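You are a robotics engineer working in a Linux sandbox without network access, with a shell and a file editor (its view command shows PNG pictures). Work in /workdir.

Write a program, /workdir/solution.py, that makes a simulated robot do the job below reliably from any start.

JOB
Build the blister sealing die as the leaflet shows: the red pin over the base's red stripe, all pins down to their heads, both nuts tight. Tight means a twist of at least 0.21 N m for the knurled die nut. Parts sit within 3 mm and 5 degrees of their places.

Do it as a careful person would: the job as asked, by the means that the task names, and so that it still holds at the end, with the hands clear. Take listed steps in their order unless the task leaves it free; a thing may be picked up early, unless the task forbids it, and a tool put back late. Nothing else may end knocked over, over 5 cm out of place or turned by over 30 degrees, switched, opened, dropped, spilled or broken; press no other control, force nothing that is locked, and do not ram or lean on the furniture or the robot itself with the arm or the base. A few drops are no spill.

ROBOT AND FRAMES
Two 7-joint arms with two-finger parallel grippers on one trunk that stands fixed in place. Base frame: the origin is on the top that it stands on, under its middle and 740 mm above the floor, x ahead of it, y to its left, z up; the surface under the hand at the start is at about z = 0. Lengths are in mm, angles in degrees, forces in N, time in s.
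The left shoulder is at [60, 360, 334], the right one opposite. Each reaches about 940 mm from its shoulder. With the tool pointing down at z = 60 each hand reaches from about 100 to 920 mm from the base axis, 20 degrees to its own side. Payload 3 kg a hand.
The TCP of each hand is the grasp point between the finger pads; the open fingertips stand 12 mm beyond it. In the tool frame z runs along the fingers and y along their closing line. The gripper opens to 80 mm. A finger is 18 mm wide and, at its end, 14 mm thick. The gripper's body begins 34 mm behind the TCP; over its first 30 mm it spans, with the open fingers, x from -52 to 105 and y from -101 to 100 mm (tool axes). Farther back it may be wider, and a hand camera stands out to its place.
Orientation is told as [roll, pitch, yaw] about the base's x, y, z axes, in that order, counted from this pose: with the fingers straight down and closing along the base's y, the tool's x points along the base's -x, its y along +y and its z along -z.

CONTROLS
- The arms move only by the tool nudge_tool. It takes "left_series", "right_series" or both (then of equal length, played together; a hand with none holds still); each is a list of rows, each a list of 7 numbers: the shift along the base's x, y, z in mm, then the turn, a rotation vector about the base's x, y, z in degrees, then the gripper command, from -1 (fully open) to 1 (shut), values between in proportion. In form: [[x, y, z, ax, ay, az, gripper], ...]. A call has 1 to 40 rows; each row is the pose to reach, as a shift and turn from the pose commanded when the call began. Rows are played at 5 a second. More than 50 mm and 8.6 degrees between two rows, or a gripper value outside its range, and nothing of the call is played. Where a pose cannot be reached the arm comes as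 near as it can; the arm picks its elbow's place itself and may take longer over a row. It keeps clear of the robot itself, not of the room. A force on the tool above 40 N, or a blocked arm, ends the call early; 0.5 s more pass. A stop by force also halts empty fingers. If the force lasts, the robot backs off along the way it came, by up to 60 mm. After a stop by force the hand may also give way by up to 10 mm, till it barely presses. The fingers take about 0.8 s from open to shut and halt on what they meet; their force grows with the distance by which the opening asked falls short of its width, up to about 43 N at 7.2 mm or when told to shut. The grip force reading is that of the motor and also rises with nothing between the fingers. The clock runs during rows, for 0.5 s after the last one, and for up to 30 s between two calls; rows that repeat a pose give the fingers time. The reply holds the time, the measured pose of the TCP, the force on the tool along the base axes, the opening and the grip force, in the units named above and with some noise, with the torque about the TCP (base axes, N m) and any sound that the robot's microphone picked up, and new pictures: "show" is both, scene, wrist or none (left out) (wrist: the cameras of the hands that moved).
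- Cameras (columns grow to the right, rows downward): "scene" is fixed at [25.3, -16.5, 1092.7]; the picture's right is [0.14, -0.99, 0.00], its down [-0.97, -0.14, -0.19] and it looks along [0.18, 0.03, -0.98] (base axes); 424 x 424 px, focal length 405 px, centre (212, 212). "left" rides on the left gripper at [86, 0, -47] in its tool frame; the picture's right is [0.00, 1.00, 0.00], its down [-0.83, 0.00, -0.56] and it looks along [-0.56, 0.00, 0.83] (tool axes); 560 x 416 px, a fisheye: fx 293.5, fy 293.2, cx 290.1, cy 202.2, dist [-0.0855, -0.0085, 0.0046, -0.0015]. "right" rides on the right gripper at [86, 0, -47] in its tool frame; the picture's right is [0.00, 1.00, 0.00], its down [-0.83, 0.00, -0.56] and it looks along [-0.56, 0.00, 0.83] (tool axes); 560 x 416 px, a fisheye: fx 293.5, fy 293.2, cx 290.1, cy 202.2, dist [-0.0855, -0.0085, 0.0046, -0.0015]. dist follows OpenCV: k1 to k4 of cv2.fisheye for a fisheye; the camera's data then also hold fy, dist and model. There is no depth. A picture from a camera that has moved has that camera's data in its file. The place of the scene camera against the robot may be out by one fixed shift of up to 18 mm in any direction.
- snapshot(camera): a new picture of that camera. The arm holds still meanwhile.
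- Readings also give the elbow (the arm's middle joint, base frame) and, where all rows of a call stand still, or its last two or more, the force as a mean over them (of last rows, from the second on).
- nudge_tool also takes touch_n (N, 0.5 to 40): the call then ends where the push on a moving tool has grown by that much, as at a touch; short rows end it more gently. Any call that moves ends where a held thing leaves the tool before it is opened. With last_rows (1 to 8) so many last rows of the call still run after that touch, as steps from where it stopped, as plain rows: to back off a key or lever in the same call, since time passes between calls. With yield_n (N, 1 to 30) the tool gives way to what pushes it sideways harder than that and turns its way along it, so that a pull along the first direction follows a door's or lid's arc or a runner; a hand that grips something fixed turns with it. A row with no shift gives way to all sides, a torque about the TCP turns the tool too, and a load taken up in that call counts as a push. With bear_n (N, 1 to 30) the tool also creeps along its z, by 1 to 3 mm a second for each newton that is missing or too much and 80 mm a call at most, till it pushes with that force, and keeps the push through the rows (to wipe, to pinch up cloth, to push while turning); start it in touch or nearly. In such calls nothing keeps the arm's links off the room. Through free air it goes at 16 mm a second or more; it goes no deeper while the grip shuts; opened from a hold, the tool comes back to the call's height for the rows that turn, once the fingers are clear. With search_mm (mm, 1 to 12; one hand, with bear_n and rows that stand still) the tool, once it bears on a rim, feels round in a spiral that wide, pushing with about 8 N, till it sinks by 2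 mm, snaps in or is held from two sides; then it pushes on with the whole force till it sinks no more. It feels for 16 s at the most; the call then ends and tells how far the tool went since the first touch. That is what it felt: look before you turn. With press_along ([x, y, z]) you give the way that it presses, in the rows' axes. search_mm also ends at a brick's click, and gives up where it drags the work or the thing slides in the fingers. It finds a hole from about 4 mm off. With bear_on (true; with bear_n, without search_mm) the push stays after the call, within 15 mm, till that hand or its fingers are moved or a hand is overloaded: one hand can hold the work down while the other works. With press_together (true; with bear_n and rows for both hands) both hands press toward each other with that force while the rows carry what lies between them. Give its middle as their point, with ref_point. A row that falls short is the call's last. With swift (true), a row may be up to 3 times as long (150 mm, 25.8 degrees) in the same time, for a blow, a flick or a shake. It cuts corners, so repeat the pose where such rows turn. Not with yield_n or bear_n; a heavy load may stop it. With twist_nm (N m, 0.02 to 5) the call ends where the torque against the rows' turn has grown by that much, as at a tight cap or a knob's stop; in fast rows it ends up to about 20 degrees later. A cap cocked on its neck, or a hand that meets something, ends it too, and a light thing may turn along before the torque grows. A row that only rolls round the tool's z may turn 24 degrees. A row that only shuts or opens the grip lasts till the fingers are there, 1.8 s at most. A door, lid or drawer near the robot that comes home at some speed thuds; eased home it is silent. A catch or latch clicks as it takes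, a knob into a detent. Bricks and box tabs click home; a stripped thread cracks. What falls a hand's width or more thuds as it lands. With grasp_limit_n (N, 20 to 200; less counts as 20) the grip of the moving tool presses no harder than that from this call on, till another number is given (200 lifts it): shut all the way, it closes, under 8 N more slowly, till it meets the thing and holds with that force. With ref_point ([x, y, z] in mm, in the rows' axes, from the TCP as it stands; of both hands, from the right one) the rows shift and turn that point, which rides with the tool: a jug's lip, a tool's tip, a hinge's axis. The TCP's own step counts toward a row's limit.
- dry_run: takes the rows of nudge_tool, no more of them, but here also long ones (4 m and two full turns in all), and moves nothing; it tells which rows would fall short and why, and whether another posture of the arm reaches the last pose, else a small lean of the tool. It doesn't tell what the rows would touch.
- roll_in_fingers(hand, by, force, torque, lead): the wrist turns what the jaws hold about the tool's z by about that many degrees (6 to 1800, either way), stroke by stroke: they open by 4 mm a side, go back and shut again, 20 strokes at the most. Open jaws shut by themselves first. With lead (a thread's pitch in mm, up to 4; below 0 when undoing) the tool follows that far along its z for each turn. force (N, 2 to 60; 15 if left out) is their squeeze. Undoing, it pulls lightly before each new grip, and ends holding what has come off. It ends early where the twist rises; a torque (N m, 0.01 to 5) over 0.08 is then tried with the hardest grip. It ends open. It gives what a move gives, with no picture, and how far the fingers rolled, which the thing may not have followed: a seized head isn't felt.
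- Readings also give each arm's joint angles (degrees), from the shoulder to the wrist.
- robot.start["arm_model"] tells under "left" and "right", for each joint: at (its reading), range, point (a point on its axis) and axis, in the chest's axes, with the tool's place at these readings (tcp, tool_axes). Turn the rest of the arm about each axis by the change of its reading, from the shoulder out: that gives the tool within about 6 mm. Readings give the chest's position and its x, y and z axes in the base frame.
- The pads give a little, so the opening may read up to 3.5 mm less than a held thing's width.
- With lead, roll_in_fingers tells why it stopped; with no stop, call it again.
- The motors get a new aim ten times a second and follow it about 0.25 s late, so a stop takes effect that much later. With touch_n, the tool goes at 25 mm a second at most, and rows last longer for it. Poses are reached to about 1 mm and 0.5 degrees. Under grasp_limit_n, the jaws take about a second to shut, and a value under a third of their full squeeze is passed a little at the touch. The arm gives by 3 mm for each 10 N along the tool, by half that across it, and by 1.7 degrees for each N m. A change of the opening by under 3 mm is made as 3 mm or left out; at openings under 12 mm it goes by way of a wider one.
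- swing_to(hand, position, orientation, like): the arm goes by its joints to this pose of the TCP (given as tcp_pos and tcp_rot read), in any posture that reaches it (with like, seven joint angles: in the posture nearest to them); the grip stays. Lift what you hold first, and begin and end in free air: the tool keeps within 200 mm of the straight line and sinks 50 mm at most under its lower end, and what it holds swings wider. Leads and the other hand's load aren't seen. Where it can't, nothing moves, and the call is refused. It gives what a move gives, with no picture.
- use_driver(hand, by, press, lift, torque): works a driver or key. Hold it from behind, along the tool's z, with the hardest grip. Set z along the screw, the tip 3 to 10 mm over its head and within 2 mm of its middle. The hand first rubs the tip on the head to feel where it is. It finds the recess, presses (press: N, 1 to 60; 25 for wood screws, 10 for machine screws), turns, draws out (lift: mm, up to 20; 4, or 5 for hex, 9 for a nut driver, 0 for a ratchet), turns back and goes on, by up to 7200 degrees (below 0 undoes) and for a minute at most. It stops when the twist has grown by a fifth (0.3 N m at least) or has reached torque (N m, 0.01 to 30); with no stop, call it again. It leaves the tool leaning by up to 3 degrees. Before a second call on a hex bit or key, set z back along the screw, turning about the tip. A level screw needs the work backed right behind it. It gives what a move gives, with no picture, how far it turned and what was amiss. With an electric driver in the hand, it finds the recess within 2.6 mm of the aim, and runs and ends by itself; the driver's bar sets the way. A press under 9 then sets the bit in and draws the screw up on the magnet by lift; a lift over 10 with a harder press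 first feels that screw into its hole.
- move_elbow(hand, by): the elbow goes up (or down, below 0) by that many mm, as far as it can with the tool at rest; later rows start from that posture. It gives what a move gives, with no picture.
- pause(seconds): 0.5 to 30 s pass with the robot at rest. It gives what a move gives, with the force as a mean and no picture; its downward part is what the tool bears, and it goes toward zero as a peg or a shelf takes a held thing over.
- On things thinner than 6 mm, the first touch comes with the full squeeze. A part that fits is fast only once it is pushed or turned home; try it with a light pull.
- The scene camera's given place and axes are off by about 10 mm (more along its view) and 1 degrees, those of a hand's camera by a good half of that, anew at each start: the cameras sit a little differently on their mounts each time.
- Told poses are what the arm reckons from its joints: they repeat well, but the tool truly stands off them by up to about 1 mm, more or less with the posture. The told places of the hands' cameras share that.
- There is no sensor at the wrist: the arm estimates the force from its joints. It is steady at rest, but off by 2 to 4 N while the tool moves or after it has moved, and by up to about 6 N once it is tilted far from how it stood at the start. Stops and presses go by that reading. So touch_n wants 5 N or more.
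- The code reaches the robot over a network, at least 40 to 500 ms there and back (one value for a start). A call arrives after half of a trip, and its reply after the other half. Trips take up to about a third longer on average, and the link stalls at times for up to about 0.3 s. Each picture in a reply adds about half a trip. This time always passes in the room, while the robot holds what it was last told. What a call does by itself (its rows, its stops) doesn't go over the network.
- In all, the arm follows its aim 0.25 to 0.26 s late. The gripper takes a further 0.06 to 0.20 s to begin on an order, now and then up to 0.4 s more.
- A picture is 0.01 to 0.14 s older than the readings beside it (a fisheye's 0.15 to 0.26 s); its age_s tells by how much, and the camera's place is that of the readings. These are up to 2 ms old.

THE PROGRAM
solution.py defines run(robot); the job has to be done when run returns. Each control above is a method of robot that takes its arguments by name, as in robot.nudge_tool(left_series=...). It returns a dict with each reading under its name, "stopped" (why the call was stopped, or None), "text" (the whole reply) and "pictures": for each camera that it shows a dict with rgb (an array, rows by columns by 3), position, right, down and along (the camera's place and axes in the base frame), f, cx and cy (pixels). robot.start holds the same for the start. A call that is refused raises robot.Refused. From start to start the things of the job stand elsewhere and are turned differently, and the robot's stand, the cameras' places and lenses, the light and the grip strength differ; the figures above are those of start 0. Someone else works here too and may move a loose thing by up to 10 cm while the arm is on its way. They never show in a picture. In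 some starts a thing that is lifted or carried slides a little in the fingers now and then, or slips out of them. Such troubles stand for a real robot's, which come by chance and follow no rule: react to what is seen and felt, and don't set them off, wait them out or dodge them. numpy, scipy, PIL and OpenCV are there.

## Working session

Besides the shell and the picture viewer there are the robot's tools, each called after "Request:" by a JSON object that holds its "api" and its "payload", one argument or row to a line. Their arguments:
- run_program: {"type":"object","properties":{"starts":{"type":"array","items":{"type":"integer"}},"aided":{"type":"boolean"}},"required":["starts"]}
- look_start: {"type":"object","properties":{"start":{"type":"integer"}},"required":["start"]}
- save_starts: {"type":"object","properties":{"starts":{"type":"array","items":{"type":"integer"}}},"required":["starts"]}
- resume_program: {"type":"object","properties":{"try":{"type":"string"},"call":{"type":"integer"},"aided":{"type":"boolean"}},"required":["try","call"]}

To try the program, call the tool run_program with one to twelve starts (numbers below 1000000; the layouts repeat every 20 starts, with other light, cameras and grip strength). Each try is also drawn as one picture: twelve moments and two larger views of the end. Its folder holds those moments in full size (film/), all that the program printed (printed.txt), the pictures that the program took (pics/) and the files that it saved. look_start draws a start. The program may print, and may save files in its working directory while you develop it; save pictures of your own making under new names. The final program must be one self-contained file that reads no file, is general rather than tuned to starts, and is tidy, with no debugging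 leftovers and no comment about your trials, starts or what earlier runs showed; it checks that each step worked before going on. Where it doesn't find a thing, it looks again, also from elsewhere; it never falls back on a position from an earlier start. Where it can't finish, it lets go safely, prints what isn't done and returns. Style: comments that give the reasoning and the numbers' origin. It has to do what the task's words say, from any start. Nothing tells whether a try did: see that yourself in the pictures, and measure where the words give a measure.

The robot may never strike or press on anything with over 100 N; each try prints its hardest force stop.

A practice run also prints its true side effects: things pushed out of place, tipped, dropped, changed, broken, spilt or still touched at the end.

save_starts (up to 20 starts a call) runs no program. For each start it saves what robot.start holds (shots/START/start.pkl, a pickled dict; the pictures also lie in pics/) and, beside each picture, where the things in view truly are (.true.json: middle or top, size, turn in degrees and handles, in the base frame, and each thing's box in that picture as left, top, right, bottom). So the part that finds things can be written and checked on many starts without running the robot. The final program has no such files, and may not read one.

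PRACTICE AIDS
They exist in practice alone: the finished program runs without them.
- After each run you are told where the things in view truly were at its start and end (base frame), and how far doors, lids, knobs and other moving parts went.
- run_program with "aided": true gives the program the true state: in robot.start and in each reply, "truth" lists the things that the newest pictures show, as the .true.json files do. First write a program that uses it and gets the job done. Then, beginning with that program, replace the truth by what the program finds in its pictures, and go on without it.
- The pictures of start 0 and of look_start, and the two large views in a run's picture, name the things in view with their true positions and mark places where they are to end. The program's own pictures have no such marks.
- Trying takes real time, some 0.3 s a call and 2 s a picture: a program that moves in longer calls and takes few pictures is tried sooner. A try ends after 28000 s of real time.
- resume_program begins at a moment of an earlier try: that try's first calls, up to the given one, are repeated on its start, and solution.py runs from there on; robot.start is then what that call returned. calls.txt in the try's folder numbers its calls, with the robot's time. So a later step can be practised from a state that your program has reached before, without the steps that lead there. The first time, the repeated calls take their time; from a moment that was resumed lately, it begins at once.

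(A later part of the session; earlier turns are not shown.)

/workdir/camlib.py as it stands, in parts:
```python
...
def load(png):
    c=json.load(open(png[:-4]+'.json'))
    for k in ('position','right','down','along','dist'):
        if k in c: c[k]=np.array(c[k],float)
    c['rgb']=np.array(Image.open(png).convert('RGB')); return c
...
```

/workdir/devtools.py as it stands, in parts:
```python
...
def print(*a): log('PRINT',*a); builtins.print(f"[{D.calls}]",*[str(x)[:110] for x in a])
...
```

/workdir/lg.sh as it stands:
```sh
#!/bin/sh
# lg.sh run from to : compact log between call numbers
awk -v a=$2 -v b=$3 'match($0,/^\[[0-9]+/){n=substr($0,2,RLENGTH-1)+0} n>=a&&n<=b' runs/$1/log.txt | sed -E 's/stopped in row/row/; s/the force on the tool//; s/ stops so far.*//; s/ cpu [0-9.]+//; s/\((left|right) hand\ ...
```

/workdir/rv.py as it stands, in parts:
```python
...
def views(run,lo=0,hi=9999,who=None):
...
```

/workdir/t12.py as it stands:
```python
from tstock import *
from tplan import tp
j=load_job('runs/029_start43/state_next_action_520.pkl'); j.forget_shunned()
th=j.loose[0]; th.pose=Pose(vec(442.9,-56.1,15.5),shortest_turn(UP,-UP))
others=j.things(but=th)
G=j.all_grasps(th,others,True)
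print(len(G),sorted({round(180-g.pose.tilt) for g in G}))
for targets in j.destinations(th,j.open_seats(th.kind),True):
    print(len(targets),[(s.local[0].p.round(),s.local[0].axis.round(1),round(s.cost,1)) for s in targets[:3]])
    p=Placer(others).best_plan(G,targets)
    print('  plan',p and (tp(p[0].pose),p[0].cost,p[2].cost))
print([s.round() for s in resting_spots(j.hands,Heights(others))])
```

```bash
cd /workdir && export OMP_NUM_THREADS=1; timeout 300 python -m cProfile -s cumtime t12.py 2>&1 | grep -v "^$" | sed -n 10,45p | cut -c1-150
```

```text
[array([432., -66.,   0.]), array([432.,  26.,   0.]), array([436., 116.,   0.]), array([176., -60.,   0.]), array([548., 466.,   0.]), array([ 578., 
         35439806 function calls (35423161 primitive calls) in 38.222 seconds
   Ordered by: cumulative time
   ncalls  tottime  percall  cumtime  percall filename:lineno(function)
    417/1    0.004    0.000   38.227   38.227 {built-in method builtins.exec}
        1    0.002    0.002   38.227   38.227 t12.py:1(<module>)
        5    0.007    0.001   36.031    7.206 70_job.py:245(destinations)
       61    0.034    0.001   19.266    0.316 70_job.py:235(all_grasps)
      122    0.563    0.005   19.231    0.158 60_plan.py:112(grasps)
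       64    0.018    0.000   17.368    0.271 60_plan.py:194(best_plan)
     3253    0.149    0.000   17.174    0.005 60_plan.py:156(best_placing)
    19325    0.149    0.000   16.167    0.001 60_plan.py:185(cost)
    78072    0.566    0.000    7.904    0.000 60_plan.py:145(eased)
   113112    1.497    0.000    5.067    0.000 numeric.py:1556(cross)
      684    0.075    0.000    4.545    0.007 50_hand.py:3(finger_points)
   498391    0.572    0.000    4.361    0.000 10_geom.py:7(vec)
   537000    1.459    0.000    4.338    0.000 10_geom.py:11(unit)
     6852    0.534    0.000    4.300    0.001 30_shapes.py:4(rectangle)
   169537    0.702    0.000    4.171    0.000 10_geom.py:29(angle)
     2518    0.179    0.000    4.061    0.002 42_room.py:53(gaps)
     3946    0.746    0.000    3.881    0.001 42_room.py:46(under)
    61344    0.403    0.000    3.843    0.000 50_hand.py:210(strain)
   586445    1.834    0.000    3.260    0.000 _linalg.py:2623(norm)
    49418    0.317    0.000    3.246    0.000 60_plan.py:70(grasp_poses)
   339336    0.864    0.000    3.219    0.000 numeric.py:1482(moveaxis)
   498391    1.026    0.000    3.143    0.000 shape_base.py:295(hstack)
      210    0.129    0.001    2.674    0.013 42_room.py:33(__init__)
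    61728    0.670    0.000    2.374    0.000 50_hand.py:203(polar)
   140770    1.140    0.000    2.368    0.000 10_geom.py:20(turn)
    11290    1.698    0.000    2.289    0.000 42_room.py:42(cells)
    13281    0.057    0.000    2.136    0.000 10_geom.py:33(shortest_turn)
   678672    1.254    0.000    1.974    0.000 numeric.py:1420(normalize_axis_tuple)
   498395    0.945    0.000    1.946    0.000 shape_base.py:21(atleast_1d)
    78184    0.048    0.000    1.861    0.000 10_geom.py:82(tilt)
   270189    0.302    0.000    1.854    0.000 fromnumeric.py:2241(clip)
      604    0.323    0.001    1.809    0.003 50_hand.py:224(forearm)
```

```bash
cd /workdir && ./lg.sh 029_start56 100 1000 200 | grep -v "^\[[0-9]*\] *[lr] [0-9]\|swing\|^ *$\|^ tray\|^ rack\|^ base\|^ leaflet\|fit_seated\|fit_held\|dry" | head -120
```

```text
[104] STATE next_action
[105] within_reach PLAN spacer at [422. -254.9 4. ] tilt 0.0 yaw 0.0 -> left cost 0.1+0.1 grasp [422. -254.9 30. ] rpy [0. 0. -105.] place [300.1 89.5 38.6] rpy [0. 0. -90.] short 0.0 
[113] within_reach PLAN spacer at [422.8 -255.1 5. ] tilt 0.0 yaw 0.0 -> left cost -0.5+0.1 grasp [422.8 -255.1 31. ] rpy [0. 0. -105.] place [300.1 89.5 38.6] rpy [0. 0. -90.] short 0.0 
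[128] lower spacer ok=True over seat [-0.1 -0.6 3.2]
[133] STATE next_action
[138] within_reach PLAN cavity plate at [279.8 305.6 26.7] tilt 0.7 yaw -89.9 -> right cost 0.4+0.0 grasp [317.3 305.6 27.5] rpy [-0.6 0. 90.1] place [337.2 -29. 49.8] rpy [0. -0.3 90.1] short 0.0 
[146] fit_plate cavity plate 0.69 [279.4 305.7 25.2] tilt 0.1 yaw -89.9 truth [280. 305. 26.] tilt 0 yaw -90.0 ERR [-0.6 0.7 -0.8]
[147] within_reach PLAN cavity plate at [279.4 305.7 25.2] tilt 0.1 yaw -89.9 -> right cost -0.5+0.0 grasp [316.9 305.8 25.7] rpy [0. -0. 90.1] place [337.2 -28.9 49.8] rpy [-0. 0.1 90.1] short 0.0 
[162] lower cavity plate ok=True over seat [0.3 -0.5 3.2]
[167] STATE next_action
[171] within_reach PLAN gasket at [280.1 -364.5 21.4] tilt 0.2 yaw -90.0 -> left cost 0.6+0.0 grasp [317.6 -364.4 27.4] rpy [-0. -5. -90.] place [337.6 -28.5 61.6] rpy [0. -5.2 -90. ] short 0.0 
[180] fit_plate gasket 0.92 [280.5 -364.7 22. ] tilt 0.1 yaw -90.0 truth [280. -365. 21.5] tilt 0 yaw -90.0 ERR [0.5 0.3 0.5]
[181] within_reach PLAN gasket at [280.5 -364.7 22. ] tilt 0.1 yaw -90.0 -> left cost -0.3+0.0 grasp [318.1 -364.7 27.9] rpy [-0.1 -5. -90. ] place [337.6 -28.5 61.6] rpy [0. -5. -90.] short 0.0 
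[196] lower gasket ok=True over seat [0.8 -0.4 2.7]
[201] STATE next_action
[202] within_reach PLAN brass pin at [239.8 113.7 -0. ] tilt 0.0 yaw 0.0 -> left cost 1.3+0.1 grasp [237. 116.6 33.5] rpy [0. 10. -45.] place [259.6 -26.5 71.1] rpy [0. 10. -150.] short 0.0 
[210] within_reach PLAN brass pin at [241.1 114.5 -0.3] tilt 0.0 yaw 0.0 -> left cost 0.7+0.1 grasp [238.2 117.3 33.2] rpy [0. 10. -45.] place [259.6 -26.5 71.1] rpy [0. 10. -150.] short 0.0 
[226] lower brass pin ok=True over seat [0.1 -0.6 3.4]
[231] STATE next_action
[236] within_reach PLAN brass pin at [393.5 -2.7 -0.3] tilt 0.0 yaw 0.0 -> left cost 0.3+0.0 grasp [393.5 -2.7 33.2] rpy [0. 0. -150.] place [344.1 -68.5 71.1] rpy [0. 0. -105.] short 0.0 
[245] within_reach PLAN brass pin at [393. -3.3 0.5] tilt 0.0 yaw 0.0 -> left cost -0.6+0.0 grasp [393. -3.3 34. ] rpy [0. 0. -150.] place [344.1 -68.5 71.1] rpy [0. 0. -105.] short 0.0 
[260] lower brass pin ok=True over seat [0.1 0.1 3.8]
[265] STATE next_action
[266] within_reach PLAN brass pin at [448.8 172.8 0.6] tilt 0.0 yaw 0.0 -> left cost 0.0+0.0 grasp [448.8 172.8 34.1] rpy [0. 0. -15.] place [344.1 11.5 71.1] rpy [0. 0. -90.] short 0.0 
[273] within_reach PLAN brass pin at [449.3 172.8 0.5] tilt 0.0 yaw 0.0 -> left cost -0.6+0.0 grasp [449.3 172.8 34. ] rpy [0. 0. -15.] place [344.1 11.5 71.1] rpy [0. 0. -90.] short 0.0 
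[288] lower brass pin ok=True over seat [-0.5 -0.4 3.6]
[293] STATE next_action
[294] within_reach PLAN red pin at [377.8 362.1 0.4] tilt 0.0 yaw 0.0 -> left cost 0.4+0.0 grasp [377.8 362.1 33.9] rpy [0. 0. -45.] place [300.1 -100.5 71.1] rpy [0. 0. -105.] short 0.0 
[302] within_reach PLAN red pin at [378.3 362.1 0.9] tilt 0.0 yaw 0.0 -> left cost -0.2+0.0 grasp [378.3 362.1 34.4] rpy [0. 0. -45.] place [300.1 -100.5 71.1] rpy [0. 0. -105.] short 0.0 
[318] lower red pin ok=True over seat [0. -0.1 4. ]
[323] STATE next_action
[324] within_reach PLAN nut at [413.7 -304. 4.2] tilt 0.0 yaw 0.0 -> left cost 0.3+0.1 grasp [413.7 -304. 20.2] rpy [0. 0. -45.] place [300.2 -146.5 79.6] rpy [0. 0. -30.] short 0.0 
[332] within_reach PLAN nut at [414.9 -304.8 4. ] tilt 0.0 yaw 0.0 -> left cost -0.3+0.1 grasp [414.9 -304.8 20. ] rpy [0. 0. -45.] place [300.2 -146.5 79.6] rpy [0. 0. -30.] short 0.0 
[348] lower nut ok=True over seat [0. -2.5 -0.9]
[353] STATE next_action
[357] within_reach PLAN nut at [404.6 -358.3 3.5] tilt 0.0 yaw 0.0 -> right cost 0.4+0.1 grasp [404.6 -358.3 19.5] rpy [0. 0. 30.] place [299.4 89. 78.3] rpy [0. 0. -179.9] short 0.0 
[365] within_reach PLAN nut at [404.7 -358. 3.4] tilt 0.0 yaw 0.0 -> right cost -0.5+0.1 grasp [404.7 -358. 19.4] rpy [0. 0. 30.] place [299.4 89. 78.3] rpy [0. 0. -179.9] short 0.0 
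[382] lower nut ok=True over seat [-0.3 -1.7 -0.7]
[387] STATE next_action
[398] roll_ l 0 {'by': 576.0, 'force': 15, 'torque': 0.3, 'lead': 1.25} [299.5 -148.3 77.3] [-0.4 0. -146. ] F [0.2 -0.6 2.5] w 45.4 fingers rolled: 576.0 | strokes: 5
[408] roll_ l 0 {'by': 576.0, 'force': 15, 'torque': 0.3, 'lead': 1.25} [299.5 -148.3 75.4] [-0.6 -0.1 -146.2] F [-0.6 -1.2 -0.6] w 45.4 fingers rolled: 576.0 | strokes: 5
[418] roll_ l 0 {'by': 576.0, 'force': 15, 'torque': 0.3, 'lead': 1.25} [299.7 -148.1 72.5] [-0.3 0. -146.1] F [-0.7 -0.6 1. ] w 45.1 fingers rolled: 576.0 | strokes: 5
[442] takes_twist False
[443] roll_ l 0 {'by': 576.0, 'force': 15, 'torque': 0.3, 'lead': 1.25} [299.3 -148.2 72.9] [0. 0.4 -149.9] F [-0.1 -0.6 -0.1] w 44.8 STOP the twist at the wrist rose to the torque asked for fingers r
[458] takes_twist True
[461] STATE next_action
[472] roll_ r 0 {'by': 576.0, 'force': 15, 'torque': 0.3, 'lead': 1.25} [299.6 88. 75.7] [-0.1 -0.3 70.8] F [-0.1 0.9 -2.8] w 45.4 fingers rolled: 576.0 | strokes: 5
[482] roll_ r 0 {'by': 576.0, 'force': 15, 'torque': 0.3, 'lead': 1.25} [299.6 87.7 72.1] [0. 0.1 70.4] F [-0.5 -1.5 -2.9] w 45.4 fingers rolled: 576.0 | strokes: 5
[492] roll_ r 0 {'by': 576.0, 'force': 15, 'torque': 0.3, 'lead': 1.25} [299.5 87.6 70.5] [-0.3 -0.7 70.5] F [0.2 -0.8 -3.8] w 44.8 fingers rolled: 576.0 | strokes: 5
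[516] takes_twist False
[517] roll_ r 0 {'by': 576.0, 'force': 15, 'torque': 0.3, 'lead': 1.25} [299.6 87.5 70.6] [-0.1 -0.6 58.3] F [-0.8 -2.3 -3.1] w 44.8 STOP the twist at the wrist rose to the torque asked for fingers ro
[534] takes_twist True
[537] STATE next_action
[557] STATE next_action
[557] PRINT no loose brass pin is in sight
[557] STATE recover
[606] find_turned brass pin 0.55@[255 -34 65]/25 0.47@[342 -14 61]/90 0.34@[251 383 14]/115 0.30@[316 384 13]/108 0.28@[352 -68 30]/0 0.28@[312 -274 16]/101
[606] take_stock 
 brass pin [255.8 -26.6 48.6] tilt 25.4 az -98 yaw 9.3
 brass pin [235.3 377.1 21.9] tilt 114.9 az 20 yaw -93.5
[606] STATE next_action
[607] within_reach PLAN brass pin at [255.8 -26.6 48.6] tilt 25.4 az -98 yaw 9.3 -> left cost 0.3+0.2 grasp [254.2 -37.8 78.9] rpy [0. 10. -98.3] place [345.1 14.1 69.7] rpy [0. -15.4 -109.4] short 0.
[613] PRINT the brass pin is not where it was seen
[613] STATE recover
[674] find_turned brass pin 0.50@[255 -33 66]/25 0.46@[343 -13 62]/90 0.37@[352 -79 36]/19 0.32@[243 385 13]/56 0.29@[312 387 12]/111 0.22@[312 -274 19]/112
[674] take_stock 
 brass pin [344.6 5. 62.3] tilt 90.0 az -96 yaw -5.6
 brass pin [231.6 394.4 3.1] tilt 55.9 az -39 yaw 15.0
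[674] STATE next_action
[675] within_reach PLAN brass pin at [344.6 5. 62.3] tilt 90.0 az -96 yaw -5.6 -> right cost 5.2+2.3 grasp [343.7 -24.7 72.9] rpy [-0. -40. 114.4] place [333.1 12.4 66.5] rpy [0. 50. 172.6] short 4.0 
[683] within_reach PLAN brass pin at [343.1 4.1 61.6] tilt 90.0 az -93 yaw -3.5 -> right cost 4.9+2.2 grasp [343.3 -25.6 72.9] rpy [0. -40. 116.5] place [332.7 14. 66.5] rpy [0. 50. 165.1] short 4.0 
[698] lower brass pin ok=True over seat [0.2 -0.3 3.4]
[703] STATE next_action
[704] within_reach PLAN brass pin at [231.6 394.4 3.1] tilt 55.9 az -39 yaw 15.0 -> right cost 2.5+1.1 grasp [248.5 380.7 31.7] rpy [0. -20. 140.9] place [245. -24.6 70.3] rpy [0. 35.9 157.3] short 0.
[711] PRINT the brass pin is not where it was seen
[711] STATE recover
[766] find_turned brass pin 0.56@[255 -34 65]/26 0.35@[355 -68 20]/14 0.27@[251 385 13]/90 0.25@[355 20 34]/17 0.25@[313 385 9]/90 0.23@[261 -437 10]/111
[766] take_stock 
 brass pin [331.4 386.6 9.2] tilt 90.0 az -174 yaw 34.6
[766] STATE next_action
[770] within_reach PLAN brass pin at [331.4 386.6 9.2] tilt 90.0 az -174 yaw 34.6 -> right cost 3.6+0.0 grasp [313.9 380.8 16.6] rpy [0. 0. 95.7] place [559.2 -486.8 13.4] rpy [-0. -0. 45.] short 0.0 
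[779] PRINT the brass pin is not where it was seen
[779] STATE recover
[833] find_turned brass pin 0.54@[255 -34 65]/26 0.25@[355 -79 31]/24 0.24@[311 386 11]/90
[833] take_stock 
 brass pin [255.9 -26.6 48.8] tilt 25.7 az -98 yaw 8.9
[833] STATE next_action
[834] within_reach PLAN brass pin at [255.9 -26.6 48.8] tilt 25.7 az -98 yaw 8.9 -> left cost 0.3+0.2 grasp [254.2 -37.9 79. ] rpy [0. 10. -98.2] place [257.7 -26.2 69.7] rpy [0. -15.7 -123.9] short 0
[841] within_reach PLAN brass pin at [256.2 -32.5 94.5] tilt 172.6 az -113 yaw -29.5 -> left cost 3.6+1.4 grasp [251.4 -37.6 72.9] rpy [0. 40. -150.] place [550. 410.9 12.3] rpy [0.2 -32. -90.1] short
[849] PRINT the brass pin is not where it was seen
[849] STATE recover
[908] find_turned brass pin 0.57@[254 -34 65]/26 0.32@[315 386 11]/108 0.31@[249 387 9]/90 0.28@[325 -274 18]/0 0.24@[248 204 14]/117 0.23@[359 21 27]/163
[908] take_stock 
 brass pin [263.6 200.3 22. ] tilt 117.2 az 165 yaw 101.6
[908] STATE next_action
[912] within_reach PLAN brass pin at [263.6 200.3 22. ] tilt 117.2 az 165 yaw 101.6 -> right cost 6.2+1.9 grasp [244.5 208.3 19.4] rpy [0. 20. 30.2] place [561.4 -486.6 14. ] rpy [-9.1 43.6 82.2] shor
[920] PRINT the brass pin is not where it was seen
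[920] STATE recover
[974] find_turned brass pin 0.56@[255 -34 65]/26 0.34@[245 385 13]/61 0.34@[354 -68 25]/16 0.28@[313 382 17]/125
[974] take_stock 
 brass pin [231.3 393.4 4.3] tilt 61.4 az -30 yaw 23.1
[974] STATE next_action
[974] PRINT the die is taken apart as far as it can be
[974] STATE recover
```

```bash
cd /workdir && python - <<'E'
import pickle
f=open('runs/029_start56/views.pkl','rb'); last={}
while True:
    try: m=pickle.load(f)
    except EOFError: break
    s=sorted((tuple(round(x) for x in t['centre']),t['tilt']) for t in m['truth'] if 'pin' in t['name'] and t['centre'][2]>40)
    if s!=last and 200<m['call']<1100: print(m['call'],m['hand'][0],s)
    last=s
E
./lg.sh 029_start56 218 232 220
```

```text
222 l [((257, -28, 93), 1)]
231 l [((256, -29, 55), 0)]
256 l [((256, -29, 55), 0), ((344, -68, 93), 0)]
265 l [((256, -29, 55), 0), ((344, -69, 55), 0)]
284 l [((256, -29, 55), 0), ((344, -69, 55), 0), ((344, 13, 93), 1)]
293 l [((256, -29, 55), 0), ((343, 11, 55), 0), ((344, -69, 55), 0)]
314 l [((256, -29, 55), 0), ((300, -100, 93), 0), ((343, 11, 55), 0), ((344, -69, 55), 0)]
323 l [((256, -29, 55), 0), ((300, -101, 55), 0), ((343, 11, 55), 0), ((344, -69, 55), 0)]
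468 r [((255, -35, 65), 26), ((300, -101, 55), 0), ((342, -14, 61), 90), ((344, -69, 55), 0)]
694 r [((255, -35, 65), 26), ((300, -101, 55), 0), ((344, -69, 55), 0), ((344, 11, 88), 1)]
703 r [((255, -35, 65), 26), ((300, -101, 55), 0), ((344, -69, 55), 0), ((344, 11, 55), 0)]
1055 r [((256, -29, 92), 5), ((300, -101, 55), 0), ((344, -69, 55), 0), ((344, 11, 55), 0)]
1064 r [((256, -29, 55), 0), ((300, -101, 55), 0), ((344, -69, 55), 0), ((344, 11, 55), 0)]
[218] l 20 [260.4 -18.6 113.6] [-0.2 9.8 -145.3] F [0.1 0.1 -0.9] w 11.5 
[219] l 1 [260. -26.9 113.7] [-0.2 9.8 -150.3] F [0.3 1.7 -0.7] w 11.5 
[220] l 1 [259.2 -26.7 108. ] [-0.2 9.8 -150.3] F [-0.6 0.1 1. ] w 11.5 
[222] fit_held brass pin change [0.3 0.1 -0.2] 0.1deg; world [256.3 -28.3 75.3] tilt 0.3 yaw -105.2 truth [257. -28. 93.] tilt 1 yaw 133.0 ERR [-0.6 -0.3 0.3]
[223] l 1 [259.3 -26.8 100.2] [-0.2 9.8 -150.3] F [-0.2 -0.6 1. ] w 11.5 
[224] l 2 [259. -27.5 93.3] [-0.2 9.8 -150.3] F [-0.3 -0.5 1.6] w 11.5 
[225] l 7 {'touch_n': 6} [259.8 -27.8 80.2] [-0.2 9.7 -150.2] F [0.4 -0.3 2.5] w 11.5 
[226] l 3 {'touch_n': 8} [259.2 -27.5 73.7] [-0.2 9.8 -150.2] F [0.5 -0.2 1.1] w 11.5 
[226] lower brass pin ok=True over seat [0.1 -0.6 3.4]
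[227] l 1 {'grasp_limit_n': 200} [259.2 -27.5 73.6] [-0.2 9.8 -150.2] F [0.6 0.9 1.1] w 24.3 
[228] l 3 [259.1 -26.9 93.9] [-0.2 9.8 -150.3] F [-0.7 0.3 -1.4] w 24.3 
[229] l 1 [260.1 -26.8 118.4] [-0.2 9.8 -150.2] F [-0.4 0.4 -0.5] w 24.3 
[231] fit_seated brass pin n=1 0.41 off [1.1 0.3 0.9] tilt 0.0 truth [256. -29. 55.] tilt 0 yaw 131.0 ERR [1.2 0.7 1.5]
[231] STATE next_action
[232] l 20 [439.6 249.7 265.7] [-0.3 5. -77. ] F [-2.7 -1. -0.6] w 24.3 
```

```bash
cd /workdir && grep -n "" runs/029_start56/log.txt | sed -E 's/^[0-9]+://' | awk 'match($0,/^\[[0-9]+/){n=substr($0,2,RLENGTH-1)+0} n>=323&&n<=470' | grep -v "dry\|within_reach" | sed -E 's/stopped in row/row/; s/the force on the tool//; s/ cpu [0-9.]+//; s/nudge //; s/ +/ /g; s/\[ /[/g' | cut -c1-210 | awk 'NR>=14' | head -130
```

```text
[341 471s] l 1 [299.9 -146.3 103.5] [0. 0.4 -30.2] F [-1. -0.8 -0.2] Tz 0.09 w 29.1 q 51,24,13,125,-9,33,41 
[343 472s] fit_held nut change [-0.2 0.7 -0.2] 0.1deg; world [300.8 -145.8 87.5] tilt 0.1 yaw 14.9 truth [300. -146. 95.] tilt 0 yaw -85.0 ERR [0.8 0.2 0.5]
[344 473s] l 1 [299. -147.3 94.9] [0. 0.4 -30.2] F [-1.2 -0.4 1.5] Tz 0.06 w 29.1 q 52,25,13,125,-10,32,41 
[345 474s] l 2 [298.7 -146.9 88.3] [0. 0.3 -30.2] F [-1.4 -1.7 1.5] Tz 0.02 w 29.1 q 52,26,12,124,-10,31,41 
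[346 476s] l 8 {'touch_n': 6} [298.6 -147.5 79.6] [0. 0.3 -30.3] F [0.4 -1.5 0.7] Tz 0.17 w 28.8 q 52,27,12,124,-10,30,42 STOP row 8 (left hand): changed by as much as was asked; the comman 
[347 481s] l 20 {'bear_n': 3} [300.7 -148.3 78.9] [0.1 0.3 179.7] F [1.8 -4.1 0.2] Tz 0.07 w 28.8 q 24,34,39,122,-38,36,-90 
[348 482s] l 6 {'touch_n': 7} [300.7 -148.3 78.9] [0.1 0.4 179.5] F [2.6 -1.8 -1.4] Tz 0.07 w 28.8 q 24,34,39,122,-38,36,-90 STOP row 3 (left hand): changed by as much as was asked; the comman 
[348 482s] lower nut ok=True over seat [0. -2.5 -0.9]
[349 484s] l 1 {'grasp_limit_n': 200} [300.6 -148.3 78.8] [0. 0.3 179.3] F [-1.1 -0.2 -1.4] Tz 0.1 w 41.9 q 24,34,39,122,-38,36,-90 
[350 485s] l 3 [299.6 -146.9 98.9] [0.1 0.4 179.8] F [-0.6 -2. -1.5] Tz -0.05 w 41.9 q 22,32,41,123,-36,37,-91 
[351 486s] l 1 [299.6 -146.9 124.7] [0.1 0.4 179.8] F [-1.8 -0.2 -1.8] Tz 0.14 w 41.9 q 20,28,44,124,-32,39,-94 
[353 487s] fit_seated nut n=1 0.83 off [-1.3 -1.4 6.1] tilt 0.7 truth [300. -148. 70.] tilt 0 yaw 119.0 ERR [-1. 0.1 -0.3]
[353 487s] STATE next_action
[354 492s] l 20 [505.6 234.5 272.5] [0. 0.3 -90. ] F [-1.5 -1.2 -0.6] Tz 0.04 w 41.9 q -14,-12,29,139,7,51,-79 
[355 497s] l 20 [367.9 561.4 420.9] [-0.1 0.1 0. ] F [0. -0.2 -2. ] Tz -0.04 w 41.9 q -44,-35,9,139,5,76,-38 
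[356 498s] swing l 0 [370.1 560. 419.9] [0. 0.2 -0.1] F [-1. 0.1 0.8] Tz 0.05 w 41.9 q -33,-34,0,139,0,76,-33 
[358 502s] r 14 [404.6 -357.8 134.7] [-0.2 0.2 30.1] F [0.3 -0.8 -1.4] Tz 0.21 w 79.7 q -13,-10,15,166,6,24,-34 
[361 504s] r 2 [405.5 -357.7 77.1] [-0.1 0.2 30.2] F [0.3 -1.7 -0.2] Tz 0.26 w 79.7 q -15,4,14,165,-5,12,-26 
[362 504s] r 1 [404.9 -357.7 64.9] [-0.1 0.1 30.1] F [0.2 -0.5 -2.5] Tz 0.25 w 79.7 q -14,7,12,165,-10,9,-23 
[366 508s] r 1 [404.6 -357.8 64.8] [-0.1 0.1 30.1] F [0.2 -0.7 -2.4] Tz 0.25 w 41.9 q -14,7,12,165,-10,9,-23 
[367 509s] r 1 {'grasp_limit_n': 200} [404.6 -357.8 64.8] [-0.1 0.1 30.1] F [0.2 -0.6 -2.3] Tz 0.24 w 41.9 q -14,7,12,165,-10,9,-23 
[368 510s] r 1 [405.1 -358.1 51.7] [-0.1 0.2 30.1] F [-1.1 -1.3 -1.2] Tz 0.25 w 41.9 q -12,10,9,164,-14,7,-19 
[369 512s] r 8 {'touch_n': 7} [404.9 -358.2 19.6] [-0.1 0.2 30.1] F [1.4 0.5 -1.8] Tz 0.14 w 41.9 q -5,18,0,162,-19,1,-15 
[370 513s] r 1 {'grasp_limit_n': 20} [404.9 -358.1 19.6] [-0.1 0.2 30.1] F [1.4 0.6 -1.7] Tz 0.13 w 29.4 q -5,18,0,162,-19,1,-15 
[371 514s] r 3 [404.9 -358.2 39.2] [-0.1 0.2 30.1] F [-0.9 0.3 -4.5] Tz -0.03 w 29.4 q -9,13,5,163,-17,4,-17 
[372 516s] r 2 [405. -358.3 81.8] [-0.1 0.2 30.1] F [1. 0.8 -5.1] Tz -0.01 w 29.4 q -17,2,17,165,-4,12,-27 
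[373 520s] r 20 [368.1 2.3 115. ] [-0.2 0.2 149.9] F [-0.1 0. -1.7] Tz 0.16 w 29.4 q 0,17,47,141,-26,29,-82 
[374 522s] r 5 [299.1 88.7 106.9] [-0.3 0.4 -179.9] F [-2.5 -1.1 -4.2] Tz 0.12 w 29.4 q 10,26,49,134,-37,34,-92 
[375 523s] r 1 [299. 88.9 101.5] [0.2 0.2 -179.9] F [-0.3 0.7 -2.1] Tz 0.31 w 29.4 q 11,27,48,134,-37,34,-92 
[377 524s] fit_held nut change [0.5 0.1 -0.1] 0.0deg; world [299.8 88.5 85.6] tilt 0.2 yaw 150.0 truth [301. 89. 94.] tilt 0 yaw 50.0 ERR [-1.3 -0.4 -0.4]
[378 525s] r 1 [299.6 88.8 93. ] [0.2 0.2 -180. ] F [2. 0.4 -2.1] Tz 0.21 w 29.4 q 12,28,47,133,-39,33,-91 
[379 526s] r 2 [299.2 88.6 86.1] [0.2 0.2 -179.9] F [0.3 -0.5 -1.1] Tz 0.25 w 29.4 q 13,29,46,133,-40,33,-90 
[380 528s] r 8 {'touch_n': 6} [299.6 88.1 79.6] [0.5 0.1 -179.9] F [-0.5 -2.9 -1.6] Tz 0.12 w 29.1 q 14,30,45,133,-41,32,-90 STOP row 6 (right hand): changed by as much as was asked; the comma 
[381 532s] r 20 {'bear_n': 3} [299.8 87.5 77.6] [0.1 0.4 30.7] F [-7.6 0.3 -0.7] Tz -0.01 w 28.8 q 42,22,18,135,-15,26,41 
[382 534s] r 6 {'touch_n': 7} [299.8 87.5 77.6] [0.1 0.4 30.6] F [-3.2 0. -1.8] Tz 0.03 w 28.8 q 42,22,18,135,-14,25,42 STOP row 5 (right hand): changed by as much as was asked; the comma 
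[382 534s] lower nut ok=True over seat [-0.3 -1.7 -0.7]
[383 535s] r 1 {'grasp_limit_n': 200} [302.6 87. 77.5] [0.1 0.4 30.1] F [-1.5 -0.5 -2.6] Tz 0.07 w 41.6 q 42,22,18,135,-14,25,42 
[384 536s] r 3 [302.9 87. 97.3] [0.1 0.4 30. ] F [-1.3 -0.1 -4. ] Tz 0.13 w 41.6 q 41,19,19,135,-12,28,40 
[385 537s] r 1 [301.8 87.4 122.2] [0.1 0.4 30.1] F [-0.2 -0.1 -3.8] Tz 0.18 w 41.6 q 40,15,21,136,-10,31,38 
[387 538s] fit_seated nut n=1 0.91 off [1.2 -0.5 6.4] tilt 0.5 truth [300. 88. 70.] tilt 0 yaw -89.0 ERR [0.6 0.5 -1.3]
[387 538s] STATE next_action
[388 543s] r 20 [487.2 -270. 279.1] [0.2 -0.1 14.1] F [-0.9 0.2 -2. ] Tz 0.12 w 41.6 q 12,-15,0,144,0,51,-2 
[389 547s] r 18 [372.6 -560.4 420.2] [0. -0.5 -0.4] F [0.8 -0.7 -1.2] Tz 0.23 w 41.6 q -8,-37,-20,138,-12,77,-21 
[390 548s] swing r 0 [369.3 -560.2 420.3] [0. 0. -0.2] F [-0.2 -0.8 0.2] Tz 0.36 w 41.6 q -33,-35,0,139,0,76,-33 
[391 553s] l 20 [506.4 221.6 269.6] [-0.1 0. -56.3] F [0.8 -0.8 1.1] Tz 0.12 w 41.9 q -5,-10,22,139,5,50,-43 
[392 557s] l 19 [300.4 -146.6 125.7] [-0.2 0.1 -109.6] F [0.4 0.7 -0.9] Tz 0.01 w 41.9 q 26,26,38,124,-26,38,-28 
[394 558s] fit_seated nut n=1 0.86 off [0.3 -1.6 6.4] tilt 0.2 truth [300. -148. 70.] tilt 0 yaw 119.0 ERR [0.5 -0.1 0. ]
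[395 559s] l 1 [300.2 -146.8 115.4] [-0.3 0.1 -109.5] F [0.7 -0.9 0.4] Tz 0.06 w 41.9 q 27,27,37,124,-27,37,-27 
[396 560s] l 1 [300.2 -146.5 101. ] [-0.3 0. -109.5] F [0.9 -1. 2.4] Tz -0.04 w 41.9 q 28,29,36,124,-28,36,-26 
[397 562s] l 6 {'touch_n': 7} [300.6 -146.5 79.2] [-0.3 0. -109.5] F [0. -1.2 1.2] Tz 0.03 w 41.9 q 30,32,33,123,-31,34,-24 
[398 604s] roll_ l 0 {'by': 576.0, 'force': 15, 'torque': 0.3, 'lead': 1.25} [299.5 -148.3 77.3] [-0.4 0. -146. ] F [0.2 -0.6 2.5] Tz 0.03 w 45.4 q 27,33,36,122,-34,35,-58 fingers rolled: 576.0 | strokes: 5
[399 605s] l 1 {'grasp_limit_n': 200} [299.5 -148.3 77.3] [-0.4 0. -146. ] F [0.2 -0.6 2.5] Tz 0.05 w 42.6 q 27,33,36,122,-34,35,-58 
[400 606s] l 3 [300. -147.5 97.6] [-0.4 0. -146. ] F [0. -0.9 0.1] Tz -0.05 w 42.6 q 25,31,38,123,-32,37,-60 
[401 607s] l 1 [299.5 -148. 122.6] [-0.4 0. -146.1] F [-0.4 -1.3 2. ] Tz 0.0 w 42.6 q 23,28,41,123,-29,39,-62 
[402 610s] l 9 [300.3 -146.4 123.7] [-0.2 0. -109.5] F [-0.5 -0.1 0.6] Tz 0.02 w 42.6 q 30,25,35,124,-23,37,-29 
[404 611s] fit_seated nut n=1 0.86 off [0.4 -1.7 4.5] tilt 0.0 truth [300. -148. 68.] tilt 0 yaw -96.0 ERR [0.5 -0.2 0.1]
[405 612s] l 1 [300.6 -145.4 113.5] [-0.1 0. -109.6] F [-1.4 -1.3 1.5] Tz 0.02 w 42.6 q 30,26,34,124,-24,36,-28 
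[406 612s] l 1 [300. -146.2 99.6] [-0.1 0. -109.6] F [0.5 -0.7 0.2] Tz 0.06 w 42.6 q 31,28,32,124,-26,35,-27 
[407 614s] l 6 {'touch_n': 7} [300.5 -146.1 77.2] [-0.1 0. -109.6] F [-0.7 -0.6 1. ] Tz 0.24 w 42.6 q 33,31,30,123,-28,33,-26 
[408 656s] roll_ l 0 {'by': 576.0, 'force': 15, 'torque': 0.3, 'lead': 1.25} [299.5 -148.3 75.4] [-0.6 -0.1 -146.2] F [-0.6 -1.2 -0.6] Tz -0.08 w 45.4 q 28,33,35,122,-33,35,-59 fingers rolled: 576.0 | strokes: 
[409 658s] l 1 {'grasp_limit_n': 200} [299.5 -148.3 75.3] [-0.6 -0.1 -146.2] F [-0.6 -1.2 -0.6] Tz -0.05 w 41.6 q 28,33,35,122,-33,35,-59 
[410 659s] l 3 [299.5 -148.5 95.6] [-0.6 -0.1 -146.2] F [-2. -1.1 -1.5] Tz 0.1 w 41.6 q 27,31,37,123,-31,37,-60 
[411 660s] l 1 [299.3 -148. 120.2] [-0.6 0. -146.2] F [-0.5 -0.6 -0.2] Tz -0.05 w 41.6 q 25,28,40,123,-28,39,-62 
[412 662s] l 9 [299.9 -146.1 122. ] [0. 0.1 -109.5] F [-1.2 -1.8 0.7] Tz 0.08 w 41.6 q 31,25,33,124,-23,37,-29 
[414 663s] fit_seated nut n=1 0.88 off [0.1 -2.1 2.1] tilt 0.3 truth [300. -148. 66.] tilt 0 yaw 48.0 ERR [0.2 -0.6 -0.4]
[415 664s] l 1 [299.8 -146.3 111.6] [0. 0.1 -109.6] F [-0.8 -0.8 1.4] Tz 0.03 w 41.6 q 32,26,32,124,-24,36,-28 
[416 665s] l 1 [299.9 -146. 96.6] [0. 0.1 -109.7] F [0.2 -0.4 1.3] Tz -0.08 w 41.6 q 32,28,31,124,-26,34,-27 
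[417 667s] l 6 {'touch_n': 7} [300.1 -146.5 74.4] [0. 0.1 -109.7] F [0.2 0.1 1.2] Tz 0.05 w 41.6 q 34,31,29,123,-28,32,-26 
[418 708s] roll_ l 0 {'by': 576.0, 'force': 15, 'torque': 0.3, 'lead': 1.25} [299.7 -148.1 72.5] [-0.3 0. -146.1] F [-0.7 -0.6 1. ] Tz 0.11 w 45.1 q 29,34,35,122,-34,34,-59 fingers rolled: 576.0 | strokes: 5
[419 709s] l 1 {'grasp_limit_n': 200} [299.7 -148.1 72.5] [-0.3 0. -146.1] F [-0.7 -0.7 1. ] Tz 0.1 w 42.2 q 29,34,35,122,-34,34,-59 
[420 710s] l 3 [299.5 -147.8 93.1] [-0.3 0. -146.1] F [-0.1 -0.1 -1.4] Tz 0.21 w 42.2 q 27,31,37,123,-32,36,-60 
[421 711s] l 1 [298.9 -147.7 117.6] [-0.3 0. -146.2] F [-0.3 -2.4 -0.4] Tz 0.1 w 42.2 q 25,28,39,124,-29,38,-62 
[422 714s] l 9 [299.9 -146.3 120. ] [-0.1 0.1 -109.7] F [-1.2 -1.4 -0.9] Tz 0.14 w 42.2 q 31,25,33,124,-23,37,-29 
[424 715s] fit_seated nut n=1 0.89 off [-0.1 -2.2 0.3] tilt 0.4 truth [300. -148. 64.] tilt 0 yaw -170.0 ERR [0.1 -0.7 -0.1]
[425 716s] l 1 [299.9 -146.5 109.7] [-0.1 0.1 -109.8] F [-1.9 -0.5 0.3] Tz 0.08 w 42.2 q 32,26,32,124,-24,36,-29 
[426 716s] l 1 [299.8 -146.6 95. ] [-0.1 0.1 -109.8] F [-1.5 -0.7 2.2] Tz 0.16 w 42.2 q 33,28,31,124,-26,34,-28 
[427 718s] l 6 {'touch_n': 7} [299.8 -146.2 73. ] [-0.1 0.1 -109.8] F [-1.2 -0.1 0. ] Tz 0.07 w 42.2 q 34,31,29,123,-28,32,-26 
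[428 720s] l 1 {'grasp_limit_n': 30} [300.2 -146.4 73. ] [-0.1 0.1 -109.8] F [-1.1 0. -0.2] Tz 0.01 w 28.5 q 34,31,29,123,-28,32,-26 
[429 720s] l 1 [300.3 -146.4 73. ] [-0.1 0.1 -113.4] F [-2.3 -2. -0.8] Tz 0.11 w 28.5 q 34,31,30,123,-29,32,-29 
[430 721s] l 1 [300.6 -146.5 73.2] [-0.1 0.1 -117.5] F [-0.5 -1.6 -0.2] Tz -0.03 w 28.5 q 33,32,30,123,-29,33,-33 
[431 722s] l 1 [300.7 -146.6 73.2] [-0.1 0.1 -121.7] F [1.3 -3.4 1.1] Tz 0.2 w 28.5 q 32,32,31,123,-30,33,-36 
[432 723s] l 1 [300.9 -146.6 73.2] [-0.1 0.1 -125.5] F [2.5 -2.8 2.3] Tz 0.11 w 28.5 q 31,32,32,123,-31,33,-40 
[433 724s] l 1 [301. -146.7 73.2] [-0.1 0.1 -129.6] F [3.7 -1.9 1. ] Tz 0.14 w 28.5 q 31,32,32,123,-32,33,-44 
[434 724s] l 1 [301.1 -146.8 73.1] [-0.1 0.1 -133.6] F [1.9 -2.4 1.3] Tz 0.03 w 28.5 q 30,33,33,123,-32,34,-47 
[435 725s] l 1 [301.2 -146.8 73. ] [-0.1 0.1 -137.4] F [3.7 -1.5 1.6] Tz 0.17 w 28.5 q 29,33,34,123,-33,34,-50 
[436 726s] l 1 [301.3 -146.9 73. ] [-0.1 0.1 -141.7] F [2.1 -1.7 1.2] Tz 0.12 w 28.5 q 28,33,34,122,-34,34,-54 
[437 727s] l 1 [301.3 -147. 73. ] [-0.1 0.1 -145.6] F [2.1 -2.9 1.1] Tz 0.02 w 28.5 q 28,34,35,122,-35,34,-58 
[438 727s] l 1 [301.4 -147.1 73. ] [-0.1 0.1 -149.3] F [2.3 -2.8 1.3] Tz 0.03 w 28.5 q 27,34,36,122,-35,34,-61 
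[439 728s] l 1 [301.5 -147.2 73. ] [-0.1 0.1 -153.4] F [1.3 -6.9 0.4] Tz 0.06 w 28.5 q 27,34,36,122,-36,35,-64 
[440 729s] l 1 [301.5 -147.3 73. ] [-0.1 0.1 -157.4] F [4.6 -7.8 -0.8] Tz 0.07 w 28.5 q 26,34,37,122,-37,35,-68 
[441 730s] l 1 [301.5 -147.6 73.2] [-0.1 0.1 -161.5] F [4.1 -7.8 0. ] Tz -0.01 w 28.5 q 25,35,38,122,-38,35,-72 
[442 731s] l 1 [301.5 -147.7 73.2] [-0.1 0.1 -165.5] F [4.4 -8. 1.3] Tz 0.02 w 28.5 q 25,35,38,122,-38,36,-75 
[442 731s] takes_twist False
[443 756s] roll_ l 0 {'by': 576.0, 'force': 15, 'torque': 0.3, 'lead': 1.25} [299.3 -148.2 72.9] [0. 0.4 -149.9] F [-0.1 -0.6 -0.1] Tz 0.22 w 44.8 q 28,34,35,122,-35,34,-61 STOP the twist at the wrist rose to t
[444 758s] l 1 {'grasp_limit_n': 200} [299.3 -148.2 72.9] [0. 0.4 -149.9] F [-0.2 -0.6 -0.2] Tz 0.22 w 41.9 q 28,34,35,122,-35,34,-61 
[445 759s] l 3 [300.2 -148.4 93. ] [0.1 0.3 -149.9] F [-0.9 -0.8 -0.8] Tz -0.02 w 41.9 q 26,31,37,123,-33,36,-63 
[446 760s] l 1 [299.8 -148.1 118.4] [0.1 0.4 -149.9] F [-1.1 -1.2 -1.4] Tz 0.08 w 41.9 q 24,28,40,124,-30,38,-65 
[447 762s] l 9 [300.8 -146.3 118. ] [0. -0.2 -109.6] F [-0.2 -0.4 0.8] Tz -0.03 w 41.9 q 31,26,33,124,-23,36,-29 
[449 763s] fit_seated nut n=1 0.89 off [-0. -2.1 -0.5] tilt 0.3 truth [300. -148. 63.] tilt 0 yaw -87.0 ERR [0.2 -0.6 0. ]
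[450 764s] l 1 [300.3 -146.5 108.8] [0. -0.1 -109.7] F [-0.7 -0.8 2.2] Tz 0.1 w 41.9 q 31,27,32,124,-24,35,-28 
[451 765s] l 1 [300.6 -146.4 94.3] [0. -0.2 -109.7] F [0. -0.7 0. ] Tz 0.0 w 41.9 q 32,28,31,124,-26,34,-27 
[452 767s] l 6 {'touch_n': 7} [301. -146.1 72.4] [0. -0.1 -109.7] F [-2.4 -1.4 0.6] Tz 0.12 w 41.9 q 34,31,29,123,-28,32,-26 
[453 768s] l 1 {'grasp_limit_n': 30} [300.6 -146.2 72.1] [-0.1 -0.1 -109.8] F [-1.1 -1.6 0.4] Tz 0.26 w 29.1 q 34,31,29,123,-28,32,-26 
[454 769s] l 1 [300.7 -146.2 72.2] [-0.1 -0.1 -113.3] F [1.1 -1.6 1.7] Tz 0.21 w 28.8 q 33,32,30,123,-29,32,-29 
[455 770s] l 1 [300.8 -146.4 72.2] [0. -0.2 -116.9] F [0.7 -1.8 1. ] Tz 0.38 w 28.8 q 32,32,30,123,-30,32,-32 
[456 770s] l 1 [301.1 -146.2 72.2] [0. -0.2 -120.8] F [-1.5 -1.7 2.7] Tz 0.62 w 28.8 q 32,32,31,123,-30,32,-36 
[457 771s] l 1 [301.2 -145.9 72.3] [-0.1 -0.1 -124.8] F [0.8 1.4 3.3] Tz 0.4 w 29.1 q 31,32,32,123,-31,33,-39 
[458 772s] l 1 [301.2 -146.2 72.3] [-0.1 -0.1 -129.2] F [-2. -2. 1.9] Tz 0.41 w 29.4 q 30,33,33,123,-32,33,-43 
[458 772s] takes_twist True
[459 773s] l 1 {'grasp_limit_n': 200} [301.1 -146.2 72.2] [0. -0.1 -129.6] F [-2.7 -1.9 1.9] Tz 0.1 w 42.2 q 30,33,33,123,-32,33,-43 
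[460 774s] l 3 [300.6 -146.3 92.1] [0. -0.1 -129.6] F [-1.8 -0.9 -1.5] Tz 0.25 w 42.2 q 29,30,35,124,-30,35,-45 
[461 775s] l 1 [300.3 -146.4 117.6] [0. -0.1 -129.6] F [-0.8 -0.9 -1.3] Tz 0.03 w 42.2 q 27,27,37,124,-27,37,-47 
[461 775s] STATE next_action
[462 780s] l 20 [507.4 243.4 272.6] [0.1 -0.3 -63. ] F [-1. -1.9 -0.1] Tz 0.07 w 42.2 q -6,-11,21,140,5,50,-52 
[463 784s] l 19 [370.3 560.1 420.9] [0. -0.3 0.2] F [0. -1.2 1.6] Tz -0.07 w 42.2 q -34,-35,1,139,1,76,-33 
[464 785s] swing l 0 [370.4 560.1 420.4] [0. -0.2 0. ] F [0. -1.1 1.4] Tz -0.07 w 42.2 q -34,-35,1,139,1,76,-33 
[465 790s] r 20 [483.4 -229.8 264. ] [0. -0.1 56.3] F [0.5 -3.4 -2. ] Tz 0.15 w 41.6 q -4,-14,20,144,6,49,-44 
[466 794s] r 18 [299.8 89.1 124.2] [-0.3 0.2 107.2] F [1.5 -1.7 -3.1] Tz 0.26 w 41.6 q 21,18,39,135,-22,32,-30 
[468 795s] fit_seated nut n=1 0.48 off [-0.3 -0.4 7. ] tilt 0.8 truth [300. 88. 70.] tilt 0 yaw -89.0 ERR [-0.8 0.5 -0.7]
[469 796s] r 1 [299.8 88.8 114.5] [-0.2 0.1 107.1] F [0.4 -1.6 -1.3] Tz 0.33 w 41.6 q 22,20,38,135,-24,32,-28 
[470 797s] r 1 [299.5 89.3 100. ] [-0.2 0.1 107.1] F [2.2 0.8 -3.9] Tz 0.28 w 41.6 q 24,22,36,134,-26,30,-27 
```

```bash
cd /workdir && python - <<'E'
from rv import *
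V=views('029_start56',350,470)
V=[v for v in V if v.meta['call'] in (353,377,387,394,404,424,449,468)]
ims=[]
for v in V:
    im=v.rgb.copy(); cv2.putText(im,str(v.meta['call']),(4,20),0,0.7,(255,255,0),2); ims.append(cv2.resize(im,(420,312)))
    print(v.meta['call'],[(tuple(round(x) for x in t['centre']),t['tilt']) for t in v.meta['truth'] if any(s in t['name'] for s in('pin','gasket','cavity'))])
Image.fromarray(np.vstack([np.hstack(ims[:4]),np.hstack(ims[4:8])])).save('v/a.png')
E
grep -n "sound\|thud\|click\|crack" runs/029_start56/log.txt | cut -c1-250 | head
```

```text
353 [((300, -29, 45), 0), ((300, -29, 53), 0), ((256, -29, 55), 0), ((344, -69, 55), 0), ((343, 11, 55), 0), ((300, -101, 55), 0)]
377 [((300, -29, 45), 0), ((300, -29, 53), 0), ((256, -29, 55), 0), ((344, -69, 55), 0), ((343, 11, 55), 0), ((300, -101, 55), 0)]
387 [((300, -29, 45), 0), ((300, -29, 53), 0), ((256, -29, 55), 0), ((344, -69, 55), 0), ((343, 11, 55), 0), ((300, -101, 55), 0)]
394 [((300, -29, 45), 0), ((300, -29, 53), 0), ((256, -29, 55), 0), ((344, -69, 55), 0), ((343, 11, 55), 0), ((300, -101, 55), 0)]
404 [((300, -29, 45), 0), ((300, -29, 53), 0), ((256, -29, 55), 0), ((344, -69, 55), 0), ((343, 11, 55), 0), ((300, -101, 55), 0)]
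424 [((300, -29, 45), 0), ((300, -29, 53), 0), ((256, -29, 55), 0), ((344, -69, 55), 0), ((343, 11, 55), 0), ((300, -101, 55), 0)]
449 [((300, -29, 45), 0), ((300, -29, 53), 0), ((256, -29, 55), 0), ((344, -69, 55), 0), ((343, 11, 55), 0), ((300, -101, 55), 0)]
468 [((300, -29, 45), 0), ((300, -29, 53), 0), ((255, -35, 65), 26), ((344, -69, 55), 0), ((342, -14, 61), 90), ((300, -101, 55), 0)]
```

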